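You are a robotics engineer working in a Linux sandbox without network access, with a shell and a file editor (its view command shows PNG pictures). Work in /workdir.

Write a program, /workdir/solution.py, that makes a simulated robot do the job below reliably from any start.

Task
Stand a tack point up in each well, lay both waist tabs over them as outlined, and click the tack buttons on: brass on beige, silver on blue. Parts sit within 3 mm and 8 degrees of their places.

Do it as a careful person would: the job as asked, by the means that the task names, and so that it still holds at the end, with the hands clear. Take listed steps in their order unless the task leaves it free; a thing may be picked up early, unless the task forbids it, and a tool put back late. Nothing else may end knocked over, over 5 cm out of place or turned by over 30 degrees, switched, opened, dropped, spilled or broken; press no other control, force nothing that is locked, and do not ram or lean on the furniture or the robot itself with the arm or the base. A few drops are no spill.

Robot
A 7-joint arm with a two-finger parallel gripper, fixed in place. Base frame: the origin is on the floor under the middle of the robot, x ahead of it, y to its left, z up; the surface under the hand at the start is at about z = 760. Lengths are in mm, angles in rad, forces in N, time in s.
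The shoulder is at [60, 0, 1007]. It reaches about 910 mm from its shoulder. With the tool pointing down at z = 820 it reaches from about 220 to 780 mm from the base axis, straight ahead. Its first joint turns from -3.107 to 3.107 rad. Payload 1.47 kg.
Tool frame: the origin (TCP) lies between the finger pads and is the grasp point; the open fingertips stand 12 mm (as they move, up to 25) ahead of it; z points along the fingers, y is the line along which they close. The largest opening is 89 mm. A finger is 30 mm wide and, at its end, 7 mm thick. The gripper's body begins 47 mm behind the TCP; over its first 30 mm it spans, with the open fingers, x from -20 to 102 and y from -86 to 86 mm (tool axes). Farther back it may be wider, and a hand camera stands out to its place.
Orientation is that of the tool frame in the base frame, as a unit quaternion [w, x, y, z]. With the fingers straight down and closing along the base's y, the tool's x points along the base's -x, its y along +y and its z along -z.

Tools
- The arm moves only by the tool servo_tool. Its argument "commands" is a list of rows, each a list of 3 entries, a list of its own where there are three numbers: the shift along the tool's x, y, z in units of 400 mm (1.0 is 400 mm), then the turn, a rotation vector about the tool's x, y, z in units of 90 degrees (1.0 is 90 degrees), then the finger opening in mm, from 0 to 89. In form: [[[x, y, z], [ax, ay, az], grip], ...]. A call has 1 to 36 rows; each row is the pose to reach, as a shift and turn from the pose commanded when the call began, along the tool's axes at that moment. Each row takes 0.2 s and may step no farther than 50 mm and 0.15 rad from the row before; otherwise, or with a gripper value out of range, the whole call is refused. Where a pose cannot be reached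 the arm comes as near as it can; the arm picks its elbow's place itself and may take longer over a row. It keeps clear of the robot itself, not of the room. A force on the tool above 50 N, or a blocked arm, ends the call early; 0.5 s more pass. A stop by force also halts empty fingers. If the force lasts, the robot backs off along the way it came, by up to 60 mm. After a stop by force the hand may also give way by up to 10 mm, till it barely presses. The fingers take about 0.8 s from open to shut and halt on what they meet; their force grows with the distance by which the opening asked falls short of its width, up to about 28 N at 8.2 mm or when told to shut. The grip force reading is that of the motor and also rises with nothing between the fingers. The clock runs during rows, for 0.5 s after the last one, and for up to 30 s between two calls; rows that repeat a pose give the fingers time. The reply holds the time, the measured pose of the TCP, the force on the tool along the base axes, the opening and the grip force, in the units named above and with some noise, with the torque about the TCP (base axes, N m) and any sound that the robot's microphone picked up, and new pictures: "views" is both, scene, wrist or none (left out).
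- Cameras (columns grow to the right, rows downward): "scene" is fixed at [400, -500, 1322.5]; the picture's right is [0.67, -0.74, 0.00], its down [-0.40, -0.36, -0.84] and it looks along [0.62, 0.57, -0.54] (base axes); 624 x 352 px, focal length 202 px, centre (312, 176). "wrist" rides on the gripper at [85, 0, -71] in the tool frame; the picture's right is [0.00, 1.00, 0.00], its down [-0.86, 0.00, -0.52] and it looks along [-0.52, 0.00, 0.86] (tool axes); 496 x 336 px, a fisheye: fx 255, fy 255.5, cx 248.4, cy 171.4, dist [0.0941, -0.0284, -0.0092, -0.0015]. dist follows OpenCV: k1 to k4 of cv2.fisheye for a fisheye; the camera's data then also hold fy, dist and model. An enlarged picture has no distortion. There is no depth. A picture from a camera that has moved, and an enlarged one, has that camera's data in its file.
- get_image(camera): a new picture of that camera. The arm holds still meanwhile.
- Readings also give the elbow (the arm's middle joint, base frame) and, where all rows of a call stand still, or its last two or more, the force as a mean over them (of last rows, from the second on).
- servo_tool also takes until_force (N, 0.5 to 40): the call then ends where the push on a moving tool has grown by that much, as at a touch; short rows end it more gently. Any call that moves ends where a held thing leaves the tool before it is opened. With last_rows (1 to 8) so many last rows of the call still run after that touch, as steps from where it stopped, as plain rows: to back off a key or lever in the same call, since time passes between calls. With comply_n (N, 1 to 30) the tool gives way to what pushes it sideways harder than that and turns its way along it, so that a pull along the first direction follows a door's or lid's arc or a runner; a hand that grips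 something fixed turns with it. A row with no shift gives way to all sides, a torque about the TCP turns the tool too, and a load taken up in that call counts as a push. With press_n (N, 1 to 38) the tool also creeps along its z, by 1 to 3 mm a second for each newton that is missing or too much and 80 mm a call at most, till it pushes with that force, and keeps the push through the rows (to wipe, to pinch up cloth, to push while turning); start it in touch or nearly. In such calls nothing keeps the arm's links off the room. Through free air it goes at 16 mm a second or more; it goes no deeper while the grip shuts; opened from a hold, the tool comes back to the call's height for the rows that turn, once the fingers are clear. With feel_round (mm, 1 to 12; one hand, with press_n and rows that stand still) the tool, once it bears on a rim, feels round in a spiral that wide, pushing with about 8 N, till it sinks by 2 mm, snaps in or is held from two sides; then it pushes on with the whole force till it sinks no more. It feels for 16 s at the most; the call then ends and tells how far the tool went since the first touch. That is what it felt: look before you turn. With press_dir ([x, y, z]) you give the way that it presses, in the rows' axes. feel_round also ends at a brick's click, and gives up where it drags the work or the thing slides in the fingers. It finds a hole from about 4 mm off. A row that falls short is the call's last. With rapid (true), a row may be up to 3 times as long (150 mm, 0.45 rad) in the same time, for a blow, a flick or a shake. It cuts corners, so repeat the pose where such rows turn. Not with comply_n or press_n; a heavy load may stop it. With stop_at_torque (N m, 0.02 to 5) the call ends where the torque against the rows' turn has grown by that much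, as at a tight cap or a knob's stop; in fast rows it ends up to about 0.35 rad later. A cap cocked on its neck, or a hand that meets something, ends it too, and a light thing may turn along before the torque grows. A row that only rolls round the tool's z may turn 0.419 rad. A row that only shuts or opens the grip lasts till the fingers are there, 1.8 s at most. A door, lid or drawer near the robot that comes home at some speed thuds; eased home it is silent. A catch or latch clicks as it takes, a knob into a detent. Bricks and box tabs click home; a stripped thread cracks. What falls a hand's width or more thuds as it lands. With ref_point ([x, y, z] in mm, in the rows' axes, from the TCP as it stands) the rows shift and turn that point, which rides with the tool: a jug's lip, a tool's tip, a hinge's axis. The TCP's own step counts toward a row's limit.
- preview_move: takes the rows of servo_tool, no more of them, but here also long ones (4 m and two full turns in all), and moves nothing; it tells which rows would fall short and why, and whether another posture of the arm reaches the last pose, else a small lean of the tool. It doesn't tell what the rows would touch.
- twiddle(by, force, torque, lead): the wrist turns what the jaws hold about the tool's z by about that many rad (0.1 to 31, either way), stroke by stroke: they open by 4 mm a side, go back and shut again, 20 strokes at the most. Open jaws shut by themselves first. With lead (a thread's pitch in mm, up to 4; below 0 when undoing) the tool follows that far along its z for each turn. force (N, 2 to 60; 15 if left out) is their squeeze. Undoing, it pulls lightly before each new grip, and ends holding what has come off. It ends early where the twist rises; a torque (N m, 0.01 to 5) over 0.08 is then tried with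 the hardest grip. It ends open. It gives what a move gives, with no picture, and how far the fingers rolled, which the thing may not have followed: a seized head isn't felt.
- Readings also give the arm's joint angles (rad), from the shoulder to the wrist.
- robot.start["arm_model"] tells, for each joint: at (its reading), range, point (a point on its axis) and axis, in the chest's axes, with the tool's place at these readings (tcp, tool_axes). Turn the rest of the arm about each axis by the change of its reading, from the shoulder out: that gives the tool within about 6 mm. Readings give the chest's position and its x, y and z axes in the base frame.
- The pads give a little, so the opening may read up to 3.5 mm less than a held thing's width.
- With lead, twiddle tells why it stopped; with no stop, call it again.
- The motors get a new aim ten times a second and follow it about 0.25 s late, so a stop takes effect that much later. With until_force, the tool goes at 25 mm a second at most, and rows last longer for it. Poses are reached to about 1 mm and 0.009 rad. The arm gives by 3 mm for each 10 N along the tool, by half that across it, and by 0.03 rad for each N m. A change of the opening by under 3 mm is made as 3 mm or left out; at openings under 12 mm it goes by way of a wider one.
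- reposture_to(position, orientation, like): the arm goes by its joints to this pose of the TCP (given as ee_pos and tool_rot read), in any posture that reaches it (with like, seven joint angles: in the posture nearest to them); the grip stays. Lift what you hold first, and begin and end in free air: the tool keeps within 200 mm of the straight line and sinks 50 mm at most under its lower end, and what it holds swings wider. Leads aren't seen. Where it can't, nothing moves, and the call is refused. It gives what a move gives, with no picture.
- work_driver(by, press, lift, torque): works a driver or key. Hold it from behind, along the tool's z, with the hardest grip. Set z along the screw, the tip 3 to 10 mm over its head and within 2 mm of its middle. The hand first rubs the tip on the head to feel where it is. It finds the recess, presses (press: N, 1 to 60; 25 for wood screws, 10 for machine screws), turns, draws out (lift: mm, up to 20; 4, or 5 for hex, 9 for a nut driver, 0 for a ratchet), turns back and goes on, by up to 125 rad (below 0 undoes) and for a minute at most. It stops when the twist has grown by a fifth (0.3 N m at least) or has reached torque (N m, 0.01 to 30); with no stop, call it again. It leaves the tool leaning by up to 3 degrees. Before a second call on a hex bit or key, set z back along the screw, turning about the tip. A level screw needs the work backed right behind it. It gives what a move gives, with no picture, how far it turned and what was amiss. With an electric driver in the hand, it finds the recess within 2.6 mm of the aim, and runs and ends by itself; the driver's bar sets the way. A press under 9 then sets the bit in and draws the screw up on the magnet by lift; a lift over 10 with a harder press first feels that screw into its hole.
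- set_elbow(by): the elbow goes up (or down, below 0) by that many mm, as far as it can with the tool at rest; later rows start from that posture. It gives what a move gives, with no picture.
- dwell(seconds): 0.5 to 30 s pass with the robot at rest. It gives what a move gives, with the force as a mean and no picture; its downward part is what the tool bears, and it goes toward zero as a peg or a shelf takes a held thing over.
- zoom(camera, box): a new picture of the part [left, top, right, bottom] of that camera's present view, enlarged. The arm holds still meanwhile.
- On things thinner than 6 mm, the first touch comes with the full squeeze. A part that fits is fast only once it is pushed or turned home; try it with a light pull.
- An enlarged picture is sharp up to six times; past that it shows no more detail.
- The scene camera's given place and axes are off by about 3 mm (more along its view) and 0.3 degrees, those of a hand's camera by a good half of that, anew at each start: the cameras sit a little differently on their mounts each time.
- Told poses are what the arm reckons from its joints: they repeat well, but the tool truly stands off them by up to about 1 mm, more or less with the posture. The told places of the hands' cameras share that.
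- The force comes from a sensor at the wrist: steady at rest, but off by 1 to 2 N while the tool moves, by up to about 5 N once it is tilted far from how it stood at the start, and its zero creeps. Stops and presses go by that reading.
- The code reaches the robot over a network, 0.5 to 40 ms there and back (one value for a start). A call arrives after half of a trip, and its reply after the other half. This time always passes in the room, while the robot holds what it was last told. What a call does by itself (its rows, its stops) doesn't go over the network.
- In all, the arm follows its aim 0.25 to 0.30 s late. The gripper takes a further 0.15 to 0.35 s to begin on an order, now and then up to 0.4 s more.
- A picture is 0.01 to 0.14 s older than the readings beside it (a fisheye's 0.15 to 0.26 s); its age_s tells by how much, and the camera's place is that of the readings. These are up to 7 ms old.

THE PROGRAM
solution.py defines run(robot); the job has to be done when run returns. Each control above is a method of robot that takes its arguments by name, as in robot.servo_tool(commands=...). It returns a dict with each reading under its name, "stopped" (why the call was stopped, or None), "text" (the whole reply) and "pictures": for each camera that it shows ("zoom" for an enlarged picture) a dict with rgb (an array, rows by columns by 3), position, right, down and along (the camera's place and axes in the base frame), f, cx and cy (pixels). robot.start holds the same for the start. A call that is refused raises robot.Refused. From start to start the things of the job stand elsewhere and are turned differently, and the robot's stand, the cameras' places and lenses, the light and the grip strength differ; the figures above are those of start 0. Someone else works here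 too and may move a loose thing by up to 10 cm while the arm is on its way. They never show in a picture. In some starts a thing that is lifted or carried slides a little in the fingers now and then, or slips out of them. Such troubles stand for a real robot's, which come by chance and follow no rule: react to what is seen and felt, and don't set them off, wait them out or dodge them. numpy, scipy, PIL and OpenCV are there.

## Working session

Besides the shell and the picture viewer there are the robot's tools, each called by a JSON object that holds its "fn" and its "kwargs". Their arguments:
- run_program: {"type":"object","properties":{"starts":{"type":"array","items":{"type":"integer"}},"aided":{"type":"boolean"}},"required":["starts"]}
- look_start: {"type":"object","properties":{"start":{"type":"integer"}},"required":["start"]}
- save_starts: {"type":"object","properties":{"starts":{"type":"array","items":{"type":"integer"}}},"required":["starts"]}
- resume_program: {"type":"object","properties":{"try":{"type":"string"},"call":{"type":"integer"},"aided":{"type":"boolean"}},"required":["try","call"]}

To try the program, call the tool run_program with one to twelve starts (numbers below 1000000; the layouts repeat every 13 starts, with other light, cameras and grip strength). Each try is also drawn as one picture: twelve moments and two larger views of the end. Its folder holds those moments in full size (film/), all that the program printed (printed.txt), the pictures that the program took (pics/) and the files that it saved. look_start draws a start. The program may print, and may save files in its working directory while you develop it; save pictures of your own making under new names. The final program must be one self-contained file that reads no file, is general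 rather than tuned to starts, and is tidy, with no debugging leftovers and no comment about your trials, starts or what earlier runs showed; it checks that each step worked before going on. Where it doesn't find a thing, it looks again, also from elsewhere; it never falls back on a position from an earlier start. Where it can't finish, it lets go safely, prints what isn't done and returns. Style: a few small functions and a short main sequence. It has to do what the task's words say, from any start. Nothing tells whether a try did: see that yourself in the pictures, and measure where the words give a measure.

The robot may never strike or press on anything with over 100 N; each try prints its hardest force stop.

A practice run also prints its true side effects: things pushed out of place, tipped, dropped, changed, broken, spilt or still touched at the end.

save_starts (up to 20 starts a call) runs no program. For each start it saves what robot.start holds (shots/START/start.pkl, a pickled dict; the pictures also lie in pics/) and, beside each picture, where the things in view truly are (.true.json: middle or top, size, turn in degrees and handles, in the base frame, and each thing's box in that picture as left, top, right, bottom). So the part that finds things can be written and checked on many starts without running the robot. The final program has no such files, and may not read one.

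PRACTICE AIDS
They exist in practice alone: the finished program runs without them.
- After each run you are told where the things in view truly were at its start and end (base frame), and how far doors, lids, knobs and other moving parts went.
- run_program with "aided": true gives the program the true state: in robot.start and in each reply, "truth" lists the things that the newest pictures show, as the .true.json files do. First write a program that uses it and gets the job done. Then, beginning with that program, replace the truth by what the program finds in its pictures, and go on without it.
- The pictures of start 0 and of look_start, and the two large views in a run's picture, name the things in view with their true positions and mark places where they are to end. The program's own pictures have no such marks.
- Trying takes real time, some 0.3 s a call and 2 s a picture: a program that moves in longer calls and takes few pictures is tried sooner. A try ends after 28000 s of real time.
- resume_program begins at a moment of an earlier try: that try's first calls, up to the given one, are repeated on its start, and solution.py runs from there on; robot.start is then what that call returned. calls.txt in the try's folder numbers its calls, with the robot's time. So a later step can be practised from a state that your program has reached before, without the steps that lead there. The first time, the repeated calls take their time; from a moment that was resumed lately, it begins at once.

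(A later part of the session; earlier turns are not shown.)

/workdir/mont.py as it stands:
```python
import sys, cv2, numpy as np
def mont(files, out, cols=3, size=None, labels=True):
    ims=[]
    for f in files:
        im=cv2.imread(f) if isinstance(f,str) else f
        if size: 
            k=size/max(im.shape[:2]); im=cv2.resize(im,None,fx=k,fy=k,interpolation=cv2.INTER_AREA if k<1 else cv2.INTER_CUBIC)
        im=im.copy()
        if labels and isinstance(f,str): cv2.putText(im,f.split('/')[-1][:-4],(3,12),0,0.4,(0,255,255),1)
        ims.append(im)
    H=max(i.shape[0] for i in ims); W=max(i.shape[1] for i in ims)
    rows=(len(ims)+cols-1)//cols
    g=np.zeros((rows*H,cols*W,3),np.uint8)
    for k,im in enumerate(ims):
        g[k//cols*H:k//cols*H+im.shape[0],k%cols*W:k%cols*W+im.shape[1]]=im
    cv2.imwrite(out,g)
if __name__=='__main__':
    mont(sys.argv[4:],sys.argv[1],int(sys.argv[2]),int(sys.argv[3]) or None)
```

```bash
cd /workdir; cut -c1-190 runs/012_start0/log.txt
```

```text
  22   40 cal [ 0.25  1.51 -1.12] [-0.23  0.15  0.01] [364.34 531.39 773.05   5.49] 0.08 773.04
  22   40 ===== tack 1 of the beige row
  43   85 survey [('tack', array([0.88, 0.84, 0.78, 0.76, 0.76, 0.68, 0.67, 0.61, 0.61, 0.6 , 0.6 , 0.59])), ('brass button', array([0.76, 0.76, 0.74, 0.73, 0.7 , 0.69, 0.69, 0.68, 0.65, 0.6
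  43   85 try tack 0.88
  53  103 identify 0.84 0.32 tack [529.82 550.77 768.09] 0.43 [1.41 0.65] T:copper [ 1.2 -0.8 -1.1] tilt 0
  54  103 grasp 1.86 1.79 pitch 10.00 alpha 10.00 roll -1.05 [-11.52   0.    23.05]
  57  109 spot [266.34 471.39 760.  ] 45.25
  63  118 near 0.82 [ 0.55 -0.24  0.  ] T:copper [ 0.6 -0.5 -1.1] tilt 0
  65  123 down [-0.06 -0.03  0.21]
  66  125 shut 4.00 [-0.1, 0.2, 0.1]
  68  128 picked (4.00 T:copper [ 0.7 -0.8 -1.1] tilt 0)
  74  141 set down [-0.03  0.06  1.39] roll -0.75 4.00 T:copper [ 0.7 -0.4  1.5] tilt 0
  87  158 identify 0.82 0.31 tack [266.07 470.71 767.64] 0.15 [1.26 0.62] T:copper [0.9 0.3 0.4] tilt 0
  88  158 grasp 0.11 0.00 pitch 0.00 alpha 0.00 roll -1.11 [ 0.   0.  23.1]
  94  171 near 0.86 [0.19 0.26 0.  ] T:copper [0.7 0.  0.4] tilt 0
  96  176 down [-0.26  0.03 -0.44]
  97  178 shut 4.00 [0.2, 0.0, 0.0]
  99  181 picked (4.00 T:copper [ 0.3  0.  -0.3] tilt 0)
 102  185 jig 0.98 0.78 [-0.29  0.14] 0.01
 103  185 in hand 0.22 [-0.15  0.16 22.66] [ 4.07  2.27 22.68] T:copper [-0.4  0.3  0. ] tilt 0
 106  193 tack put 0.19
 110  198 sits 0.86 [-0.72 -0.36  0.  ] T:copper [ 0.7 -0.7  0.4] tilt 0
 110  198 ===== tack 2 of the beige row
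 110  198 try tack 0.84
 120  210 identify 0.86 0.41 tack [437.54 319.07 773.59] 0.33 [1.31 0.64] T:copper [ 0.5 -1.1 -0.6] tilt 0
 121  210 grasp 0.23 0.16 pitch 0.00 alpha 0.00 roll -1.02 [-11.    0.   23.1]
 127  225 near 0.90 [-0.31 -0.6   0.  ] T:copper [ 0.8 -0.5 -0.6] tilt 0
 129  230 down [ 0.39 -0.5  -0.19]
 130  232 shut 4.00 [0.1, 0.0, 0.3]
 132  235 picked (4.00 T:copper [ 0.3 -0.6 -0.1] tilt 0)
 135  239 jig 0.99 0.84 [ 0.02 -0.46] 0.01
 136  239 in hand 0.18 [-10.5   -0.36  22.88] [-11.19  -0.33  22.88] T:copper [-0.5  0.8  0.1] tilt 0
 139  246 tack put 0.07
 143  251 sits 0.86 [-0.66  0.41  0.  ] T:copper [0.6 0.2 0.4] tilt 0
 143  251 ===== tack 3 of the beige row
 143  251 try tack 0.76
 153  263 identify 0.83 0.29 tack [241.56 518.78 768.25] 0.17 [1.25 0.62] T:copper [ 1.4  0.2 -1.3] tilt 0
 154  263 grasp 0.30 0.00 pitch 0.00 alpha 0.00 roll -1.21 [ 0.   0.  23.1]
 160  275 near 0.84 [0.31 0.28 0.  ] T:copper [ 1.1 -0.1 -1.3] tilt 0
 162  280 down [-0.27  0.04 -0.05]
 163  282 shut 4.00 [0.1, 0.0, 0.2]
 165  285 picked (4.00 T:copper [ 1.1 -0.8 -0.5] tilt 0)
 168  289 jig 0.99 0.83 [0.09 0.3 ] -0.02
 169  289 in hand 0.20 [-0.29  0.11 23.05] [ 3.12 -3.88 23.03] T:copper [-0.2  0.   1. ] tilt 0
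 172  297 tack put 0.60
 176  301 sits 0.86 [-0.69 -0.21  0.  ] T:copper [ 0.6 -0.6  0.4] tilt 0
 176  301 ===== tack 1 of the blue row
 176  301 try tack 0.67
 186  312 identify 0.83 0.27 tack [311.81 360.3  767.69] 0.12 [1.36 0.63] T:copper [ 0.2 -0.3 -0.7] tilt 0
 187  312 grasp 0.26 0.00 pitch 0.00 alpha 0.00 roll 0.09 [ 0.   0.  23.1]
 193  325 near 0.85 [-0.27 -0.37  0.  ] T:copper [ 0.5  0.1 -0.7] tilt 0
 195  331 down [ 0.16  0.07 -0.19]
 196  332 shut 4.00 [0.2, 0.1, 0.1]
 198  335 picked (4.00 T:copper [ 0.9  0.2 -0.2] tilt 0)
 201  339 jig 0.78 0.72 [-0.09  0.39] -0.00
 202  339 in hand 0.16 [-0.16 -0.08 22.91] [ 3.5   3.06 22.9 ] T:copper [-0.2  0.2  0.3] tilt 0
 205  346 tack put 0.04
 209  351 sits 0.84 [-0.22  0.05  0.  ] T:copper [ 1.2 -0.7  0.4] tilt 0
 209  351 ===== tack 2 of the blue row
 209  351 try tack 0.61
 219  364 identify 0.84 0.31 tack [567.23 302.21 767.95] 0.12 [1.38 0.72] T:copper [ 0.8 -1.2 -1. ] tilt 0
 220  364 grasp 0.26 0.00 pitch 0.00 alpha 0.00 roll -1.73 [ 0.   0.  23.1]
 226  383 near 0.87 [ 0.03 -0.45  0.  ] T:copper [ 0.7 -0.8 -1. ] tilt 0
 228  388 down [-0.16  0.44 -0.35]
 229  390 shut 4.00 [0.2, 0.2, 0.3]
 231  394 picked (4.00 T:copper [ 0.8 -0.9 -0.1] tilt 0)
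 234  398 jig 0.89 0.76 [ 0.3  -0.43] 0.00
 235  398 in hand 0.19 [-0.4  -0.18 22.75] [ 3.5  -3.61 22.76] T:copper [0.2 0.5 0.4] tilt 0
 238  406 tack put 0.30
 242  410 sits 0.84 [-0.83  0.    0.  ] T:copper [-0.2  0.3  0.4] tilt 0
 242  410 ===== tack 3 of the blue row
 242  410 try tack 0.56
 252  422 identify 0.46 0.86 silver button [274.92 402.99 765.39] 0.26 [0.19 0.15] T:silver [ 1.1  0.  -0.4] tilt 0
 252  422 try tack 0.55
 262  436 identify 0.82 0.29 tack [488.17 236.07 768.15] 0.25 [1.34 0.63] T:copper [ 0.8 -1.1 -1.2] tilt 0
 263  436 grasp 0.37 0.00 pitch 0.00 alpha 0.00 roll -1.42 [ 0.   0.  23.1]
 269  455 near 0.86 [-0.21  0.06  0.  ] T:copper [ 1.  -1.1 -1.2] tilt 0
 271  461 down [0.03 0.17 0.15]
 272  462 shut 4.00 [0.2, 0.4, 0.3]
 273  464   stopped servo_tool stopped in row 7: the held thing left the tool; the commanded pose is now the measured one [0.2, 0.2, 0.0]
 274  466 picked (0.00 T:none)
 284  478 identify 0.79 0.21 tack [476.6  232.24 764.36] 117.43 [1.33 0.65] T:copper [ 0.4 -0.2 -0.4] tilt 116
 285  478 grasp 6.28 3.78 pitch 17.21 alpha 135.00 roll 0.16 [-6.8  -0.17 27.06]
 288  486 spot [241.36 487.33 760.  ] 48.85
 294  502 near 0.81 [-0.48  0.19  0.  ] T:copper [ 0.9 -0.4 -0.4] tilt 116
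 296  507 down [ 0.23 -0.27  0.58]
 297  509 shut 13.60 [0.0, 0.3, 0.1]
 299  513 picked (13.60 T:copper [ 1.1 -0.6 -0.7] tilt 116)
 299  513   REFUSED reposture_to it found no way there; nothing moved
 301  516   REFUSED reposture_to it found no way there; nothing moved
 303  518   REFUSED reposture_to it found no way there; nothing moved
 311  535 set down [-0.23  0.09  1.45] roll -0.56 13.60 T:copper [0.6 0.7 0.8] tilt 65
 324  554 identify 0.70 0.18 tack [239.99 495.78 764.03] 117.05 [1.1  0.59] T:copper [ 1.  -0.8 -0. ] tilt 116
 325  554 grasp 2.98 2.84 pitch -7.05 alpha 110.00 roll -0.51 [-4.95  0.   23.96]
 328  561 spot [281.36 458.33 760.  ] 43.68
 334  572 near 0.75 [ 0.09 -0.77  0.  ] T:copper [ 0.9 -0.  -0. ] tilt 116
 336  577 down [-0.12  0.46 -0.4 ]
 337  578 shut 13.60 [0.2, 0.6, 1.3]
 339  581 picked (13.60 T:copper [-0.2 -0.5 -0. ] tilt 115)
 345  595 set down [ 0.48 -0.07  5.57] roll -1.71 13.60 T:copper [ 0.6 -0.3  6. ] tilt 40
 358  613 identify 0.88 0.29 tack [288.65 455.65 767.63] 0.09 [1.31 0.63] T:copper [0.4 0.3 0.4] tilt 0
 359  613 grasp 0.14 0.00 pitch 0.00 alpha 0.00 roll -0.99 [ 0.   0.  23.1]
 365  627 near 0.85 [ 0.25 -0.03  0.  ] T:copper [0.1 0.4 0.4] tilt 0
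 367  632 down [-0.1   0.28 -0.03]
 368  634 shut 4.00 [0.3, 0.1, 0.3]
 370  637 picked (4.00 T:copper [ 0.8 -0.5  0.1] tilt 0)
 373  640 jig 0.84 0.75 [-0.08 -0.06] -0.01
 374  640 in hand 0.17 [-0.33 -0.03 23.07] [ 3.07  2.8  23.08] T:copper [ 0.1  0.3 -0.2] tilt 0
 377  648 tack put 0.08
 381  653 sits 0.84 [-0.82  0.05  0.  ] T:copper [ 0.  -0.2  0.4] tilt 0
 381  653 ===== the beige tab
 385  657 tabs beige [(np.float32(0.82), array([340.49, 510.27])), (np.float32(0.9), array([257.89, 612.47]))]
 395  672 tab 0.92 0.81 [257.98 610.64 776.16] [49.48  0.23  0.34] T:beige [ 2.   0.4 -2.2] tilt 0 yaw 50.0
 401  680 tab near 0.96 0.79 [258.24 610.85 776.16] [49.42  0.23  0.34] T:beige [ 1.8  0.2 -0.2] tilt 0 yaw 50.0
 409  695 jig 0.57 0.49 [-0.04  0.25] 0.00
 410  695 tab in hand 0.71 [ 3.38  0.02 19.04] [ 2.41  0.15 19.49] [-0.26 -0.16  0.07] T:beige [ 1.1  0.1 -0. ] tilt 0 yaw -45.0
 416  707 tab put 1.06
 420  711 tab lies 0.73 [ 0.16 -0.02 -0.05] [ 0.04 -0.06  0.2 ] T:beige [ 2.  -1.7 -0.1] tilt 0 yaw -45.0
 420  711 ===== the blue tab
 424  717 tabs blue [(np.float32(0.83), array([201.85, 658.91]))]
 434  731 tab 0.91 0.77 [203.48 657.32 776.23] [49.43  0.14  0.08] T:blue [ 1.5  0.7 -2.2] tilt 0 yaw 50.0
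 440  741 tab near 0.96 0.78 [203.37 657.18 776.23] [49.42  0.14  0.08] T:blue [ 1.6  0.8 -0.2] tilt 0 yaw 50.0
 448  756 jig 0.54 0.43 [ 0.13 -0.01] -0.01
 449  756 tab in hand 0.71 [ 3.6   0.26 18.49] [ 3.28  0.21 19.08] [-0.02  0.14  0.33] T:blue [2.1 0.2 0.7] tilt 0 yaw -46.0
 455  768 tab put 1.47
 459  772 tab lies 0.56 [ 1.44 -1.08  5.21] [-0.28 -1.77 -1.82] T:blue [ 2.4 -1.3 -0.1] tilt 0 yaw -45.0
 463  778 tabs blue [(np.float32(0.8), array([389.57, 556.7 ]))]
 473  794 tab 0.81 0.66 [388.79 555.91 777.5 ] [314.48   1.4   -1.42] T:blue [ 2.2 -1.9 -2.5] tilt 0 yaw -45.0
 479  803 tab near 0.79 0.68 [388.64 556.   777.5 ] [314.42   1.4   -1.42] T:blue [ 2.4 -2.  -0.5] tilt 0 yaw -45.0
 487  816 jig 0.59 0.41 [-0.14 -0.24] 0.01
 488  816 tab in hand 0.70 [-3.71 -0.37 19.2 ] [-4.09 -0.3  20.91] [ 1.79 -0.11  0.06] T:blue [-3.5  0.9  1.6] tilt 2 yaw -45.0
 493  827 tab put 0.13
 497  832 tab lies 0.55 [-0.63  0.77  4.45] [0.09 1.61 2.96] T:blue [ 2.5 -1.1 -0.1] tilt 0 yaw -46.0
 501  836 tabs blue [(np.float32(0.82), array([389.44, 556.46])), (np.float32(0.48), array([379.64, 560.66]))]
 511  852 tab 0.79 0.66 [388.96 555.49 777.31] [314.42   1.53  -1.6 ] T:blue [ 2.  -1.5 -2.3] tilt 0 yaw -46.0
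 517  861 tab near 0.77 0.67 [389.56 555.05 777.31] [314.4    1.53  -1.6 ] T:blue [ 1.4 -1.  -0.3] tilt 0 yaw -46.0
 525  873 jig 0.59 0.26 [-0.36 -1.16] -1.15
 526  873 tab in hand 0.71 [-3.74 -0.07 19.69] [-3.52 -0.15 21.61] [ 1.24  0.14 -0.01] T:blue [-2.2  0.1  1.8] tilt 2 yaw -46.0
 531  884 tab put -0.46
 535  889 tab lies 0.68 [ 0.43  0.1  -0.35] [-0.04 -0.29 -0.05] T:blue [ 2.4 -1.5 -0.1] tilt 0 yaw -47.0
 535  889 ===== brass button 1
 535  889 try brass button 0.76
 545  901 identify 0.41 0.87 brass button [358.82 355.84 765.79] 0.42 [0.84 1.25] T:brass [ 1.2 -0.8 -0.8] tilt 0
 546  901 grasp 0.26 0.16 pitch 0.00 alpha 0.00 roll -1.20 [-11.    -0.    23.15]
 552  914 near 0.88 [-0.25 -0.12  0.  ] T:brass [ 1.4 -0.7 -0.8] tilt 0
 554  919 down [ 0.02 -0.14  0.26]
 555  921 shut 18.90 [0.1, 0.3, 0.4]
 557  924 picked (18.90 T:brass [ 0.6 -1.  -0.5] tilt 0)
 560  928 jig 0.91 0.65 [0.07 1.3 ] 1.14
 561  928 in hand 0.80 [-10.97   0.04  23.36] [-11.45  -0.59  23.36] T:brass [0.2 0.2 0. ] tilt 0
 564  936 button put 1.59 0
 568  940 sits 0.84 [-0.66  0.08  0.  ] T:brass [0.8 0.4 0.4] tilt 0
 572  950    heard: snap
 572  950 press 15 [-1.7, -5.8, 14.6] [ 1.06  1.27 -0.41] 1 None
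 577  956 sits 0.88 [0.13 0.71 0.  ] T:brass [0.8 0.4 0.4] tilt 0
 577  956 ===== brass button 2
 577  956 try brass button 0.76
 587  969 identify 0.38 0.87 brass button [396.43 288.11 765.43] 0.10 [0.83 1.26] T:brass [ 0.6 -0.1 -0.4] tilt 0
 588  969 grasp 1.24 0.16 pitch 0.00 alpha 0.00 roll -0.67 [-11.    -0.    23.15]
 594  984 near 0.87 [-0.23 -0.11  0.  ] T:brass [ 0.8 -0.  -0.4] tilt 0
 597  991 down [0.49 0.56 3.22]
 598  992 shut 18.90 [0.5, 0.4, 0.2]
 600  996 picked (18.90 T:brass [ 0.7  0.3 -0.3] tilt 0)
 603  999 jig 0.88 0.70 [ 0.05 -0.11] 0.06
 604  999 in hand 0.85 [-11.64  -0.46  26.37] [-12.23  -0.5   26.37] T:brass [0.4 1.1 0.1] tilt 0
 607 1007 button put 1.18 0
 611 1011 sits 0.88 [0.08 1.19 0.  ] T:brass [0.6 1.  0.4] tilt 0
 615 1021    heard: snap
 615 1021 press 15 [-2.6, -5.5, 14.5] [ 0.15  0.93 -0.41] 1 None
 620 1027 sits 0.90 [-0.17  0.47  0.  ] T:brass [0.6 1.  0.4] tilt 0
 620 1027 ===== brass button 3
 620 1027 try brass button 0.74
 630 1040 identify 0.44 0.90 brass button [524.46 266.99 765.2 ] 1.38 [0.71 1.26] T:brass [ 0.5 -1.  -0.2] tilt 0
 631 1040 grasp 0.29 0.00 pitch 0.00 alpha 0.00 roll -1.57 [ 0.    0.   23.15]
 637 1058 near 0.90 [ 0.25 -0.56  0.  ] T:brass [ 0.3 -0.4 -0.2] tilt 0
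 639 1064 down [ 0.39  0.37 -0.65]
 640 1065 shut 18.90 [0.4, 0.5, 0.0]
 642 1069 picked (18.90 T:brass [ 0.7 -0.3  0. ] tilt 0)
 645 1073 jig 0.91 0.70 [0.21 0.01] -0.02
 646 1073 in hand 0.84 [-0.12 -0.43 22.51] [-0.44 -0.79 22.51] T:brass [ 0.   0.6 -0.3] tilt 0
 649 1081 button put 1.24 0
 653 1085 sits 0.89 [-0.1   0.83  0.  ] T:brass [1.5 0.5 0.4] tilt 0
 657 1095 press 15 [-2.9, -4.1, 14.8] [0.74 1.67 0.19] 0 None
 658 1098    heard: snap
 658 1098 press 22 [-5.3, -8.2, 22.1] [ 0.34  1.47 -0.61] 1 None
 663 1104 sits 0.89 [-0.01  0.92  0.  ] T:brass [0.5 0.5 0.4] tilt 0
 663 1104 ===== silver button 1
 663 1104 try silver button 1.00
 673 1115 identify 0.48 0.88 silver button [275.01 403.05 765.37] 0.23 [0.19 0.15] T:silver [ 1.  -0.1 -0.4] tilt 0
 674 1115 grasp 0.27 0.16 pitch 0.00 alpha 0.00 roll -0.65 [-11.     0.    23.15]
 680 1127 near 0.82 [-0.16  0.12  0.  ] T:silver [ 1.1 -0.2 -0.4] tilt 0
 682 1133 down [ 0.36 -0.9   0.28]
 683 1134 shut 18.90 [0.0, 0.1, -0.1]
 685 1138 picked (18.90 T:silver [ 1.  -0.9  0.4] tilt 0)
 688 1141 jig 0.69 0.58 [0.05 0.04] -0.02
 689 1141 in hand 0.72 [-10.08  -0.23  23.42] [-11.19  -0.54  23.42] T:silver [-0.9  0.5 -0.6] tilt 0
 692 1149 button put 0.93 0
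 696 1153 sits 0.81 [-1.02 -0.27  0.  ] T:silver [ 0.  -0.3  0.4] tilt 0
 700 1163    heard: snap
 700 1163 press 15 [-1.9, -4.4, 15.6] [ 0.4   1.14 -0.61] 1 None
 705 1170 sits 0.86 [0.13 0.82 0.  ] T:silver [1.  0.7 0.4] tilt 0
 705 1170 ===== silver button 2
 705 1170 try silver button 0.87
 715 1182 identify 0.51 0.88 silver button [184.43 507.79 765.37] 1.00 [0.09 0.08] T:silver [ 0.6  0.2 -0.4] tilt 0
 716 1182 grasp 0.35 0.00 pitch 0.00 alpha 0.00 roll 1.85 [ 0.    0.   23.15]
 722 1197 near 0.90 [-0.75  0.17  0.  ] T:silver [ 1.3  0.  -0.4] tilt 0
 724 1203 down [0.02 0.54 0.08]
 725 1204 shut 18.90 [0.2, 0.5, -0.2]
 727 1207 picked (18.90 T:silver [ 1.3 -0.2  0. ] tilt 0)
 730 1211 jig 0.72 0.37 [-0.8 -0. ] -0.82
 731 1211 in hand 0.83 [ 0.3   0.46 23.23] [ 1.11 -0.43 23.23] T:silver [ 1.2  0.  -0.1] tilt 0
 734 1218 button put 5.72 0
 738 1223 sits 0.85 [0.29 0.15 0.  ] T:silver [1.3 0.5 0.4] tilt 0
 742 1233 press 15 [-3.6, -4.4, 15.2] [-0.22  2.38  0.09] 0 None
 743 1236    heard: snap
 743 1236 press 22 [-5.7, -8.7, 21.8] [-0.32  2.18 -0.51] 1 None
 748 1242 sits 0.83 [0.23 1.21 0.  ] T:silver [1.3 1.5 0.4] tilt 0
 748 1242 ===== silver button 3
 748 1242 try silver button 0.85
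 758 1256 identify 0.41 0.88 silver button [337.78 422.27 765.34] 0.52 [0.21 0.15] T:silver [ 1.2 -0.3 -0.3] tilt 0
 759 1256 grasp 0.40 0.16 pitch 0.00 alpha 0.00 roll 1.18 [11.    0.   23.15]
 765 1269 near 0.88 [-0.42  0.18  0.  ] T:silver [ 1.6 -0.4 -0.3] tilt 0
 767 1274 down [ 0.27 -0.16 -0.19]
 768 1276 shut 18.90 [0.4, 0.2, 0.0]
 770 1279 picked (18.90 T:silver [ 1.7 -0.5  0. ] tilt 0)
 773 1283 jig 0.62 0.55 [0.97 0.23] 0.77
 774 1283 in hand 0.73 [10.62 -0.03 23.  ] [10.98 -0.39 23.  ] T:silver [1.  0.4 0. ] tilt 0
 777 1290 button put 5.25 0
 781 1294 sits 0.84 [0.03 0.24 0.  ] T:silver [ 0.9 -0.5  0.4] tilt 0
 785 1304 press 15 [-2.3, -3.0, 14.8] [0.49 1.85 0.29] 0 None
 786 1307    heard: snap
 786 1307 press 22 [-5.2, -7.2, 22.2] [ 0.49  1.65 -0.61] 1 None
 791 1313 sits 0.84 [-0.21  1.1   0.  ] T:silver [0.9 0.5 0.4] tilt 0
 792 1314 end
```

View /workdir/runs/012_start0/film.png

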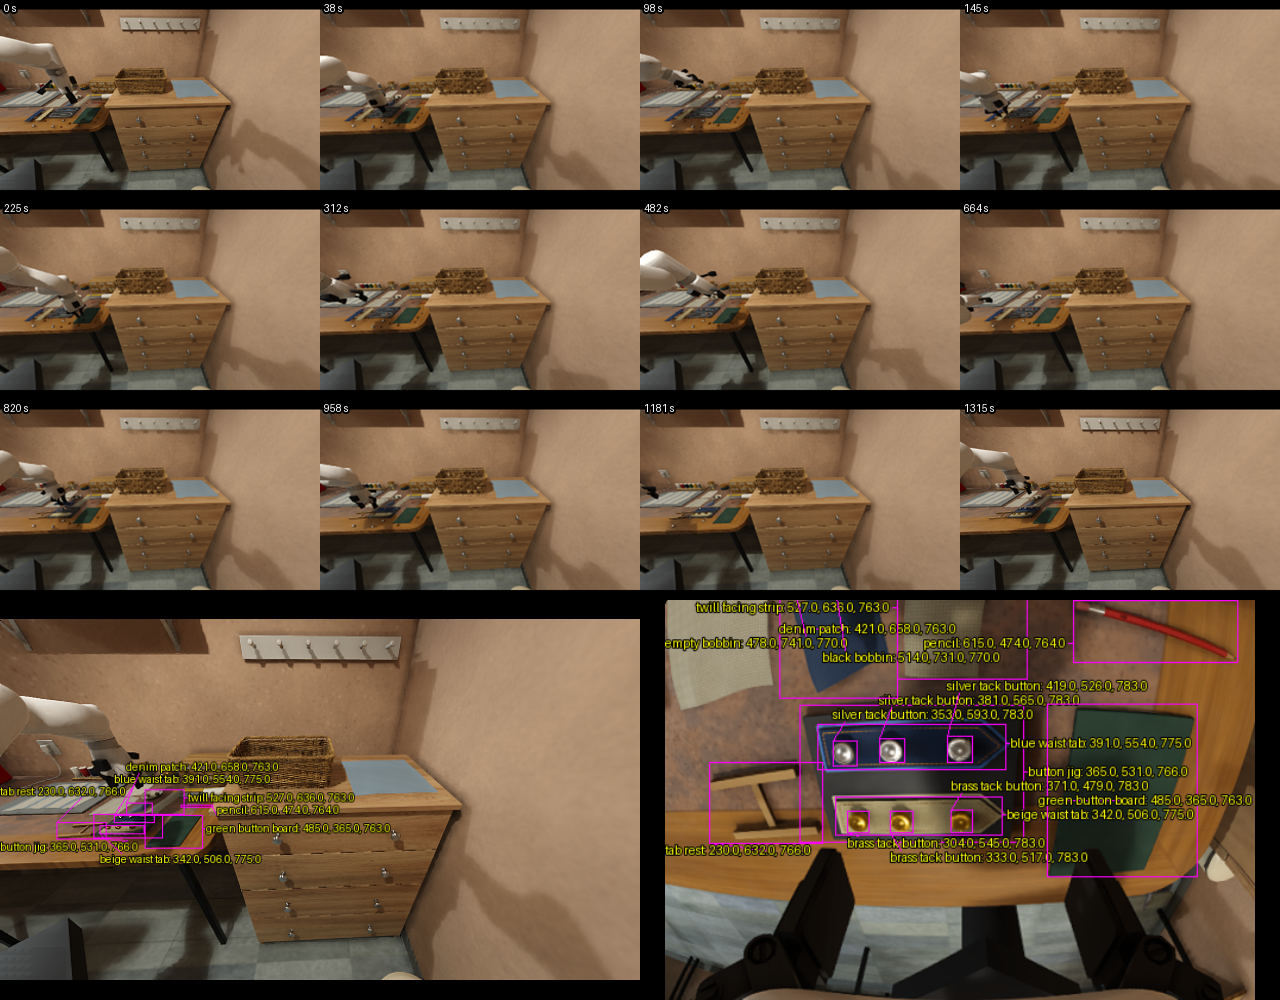

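```bash
cd /workdir; ls runs/012_start0/pics | grep -c png; ls runs/012_start0/pics | sed -n '1,6p'; ls runs/012_start0/pics | grep png | tr '\n' ' ' | cut -c1-1800; cat runs/012_start0/pics/010_zoom.json
```

```text
173
000_scene.json
000_scene.png
000_wrist.json
000_wrist.png
005_wrist.json
005_wrist.png
000_scene.png 000_wrist.png 005_wrist.png 009_zoom.png 012_zoom.png 016_zoom.png 020_zoom.png 035_zoom.png 039_zoom.png 043_zoom.png 047_zoom.png 051_zoom.png 055_zoom.png 060_zoom.png 064_zoom.png 067_zoom.png 068_zoom.png 072_zoom.png 079_zoom.png 101_zoom.png 105_zoom.png 108_zoom.png 109_zoom.png 117_zoom.png 126_zoom.png 127_zoom.png 135_zoom.png 140_zoom.png 143_zoom.png 146_zoom.png 147_zoom.png 155_zoom.png 164_zoom.png 165_zoom.png 173_zoom.png 177_zoom.png 180_zoom.png 183_zoom.png 184_zoom.png 191_zoom.png 200_zoom.png 201_zoom.png 209_zoom.png 213_zoom.png 216_zoom.png 220_zoom.png 221_zoom.png 227_zoom.png 236_zoom.png 237_zoom.png 245_zoom.png 249_zoom.png 252_zoom.png 255_zoom.png 256_zoom.png 263_zoom.png 272_zoom.png 273_zoom.png 281_zoom.png 285_zoom.png 288_zoom.png 291_zoom.png 295_zoom.png 299_zoom.png 302_zoom.png 303_zoom.png 310_zoom.png 319_zoom.png 322_zoom.png 325_zoom.png 326_zoom.png 330_zoom.png 336_zoom.png 365_zoom.png 368_zoom.png 371_zoom.png 372_zoom.png 375_zoom.png 382_zoom.png 401_zoom.png 404_zoom.png 407_zoom.png 408_zoom.png 414_zoom.png 423_zoom.png 424_zoom.png 431_zoom.png 435_wrist.png 440_zoom.png 443_zoom.png 446_zoom.png 452_zoom.png 460_zoom.png 461_zoom.png 472_zoom.png 476_wrist.png 480_zoom.png 483_zoom.png 486_zoom.png 493_zoom.png 501_zoom.png 502_zoom.png 512_zoom.png 517_wrist.png 521_zoom.png 524_zoom.png 527_zoom.png 533_zoom.png 541_zoom.png 542_zoom.png 552_zoom.png 556_wrist.png 560_zoom.png 563_zoom.png 566_zoom.png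 572_zoom.png 581_zoom.png 582_zoom.png 591_zoom.png 595_zoom.png 598_zoom.png 601_zoom.png 602_zoom.png 609_zoom.png 617_zoom.png 618_zoom.png 625_zoom.png 634_zoom.png 639_zoom.png 642_zoom.png 645_zoom.png 646_zoom.png 652_zoom.png 661_zoom.png 662_zoom.png 670_zoom.png 679_zoom.png 683_zoom.pngcat: runs/012_start0/pics/010_zoom.json: No such file or directory
```

```bash
cd /workdir; df -h . | tail -1; P=runs/012_start0/pics; python3 mont.py v/a.png 4 380 $P/126_zoom.png $P/127_zoom.png $P/135_zoom.png $P/460_zoom.png $P/461_zoom.png $P/501_zoom.png $P/502_zoom.png $P/512_zoom.png $P/617_zoom.png $P/618_zoom.png $P/625_zoom.png $P/634_zoom.png; python3 -c "
import cv2; print(cv2.imread('$P/512_zoom.png').shape, cv2.imread('$P/135_zoom.png').shape)"
```

```text
/dev/vda        252G  2.1G   80G   3% /
(496, 496, 3) (496, 496, 3)
```

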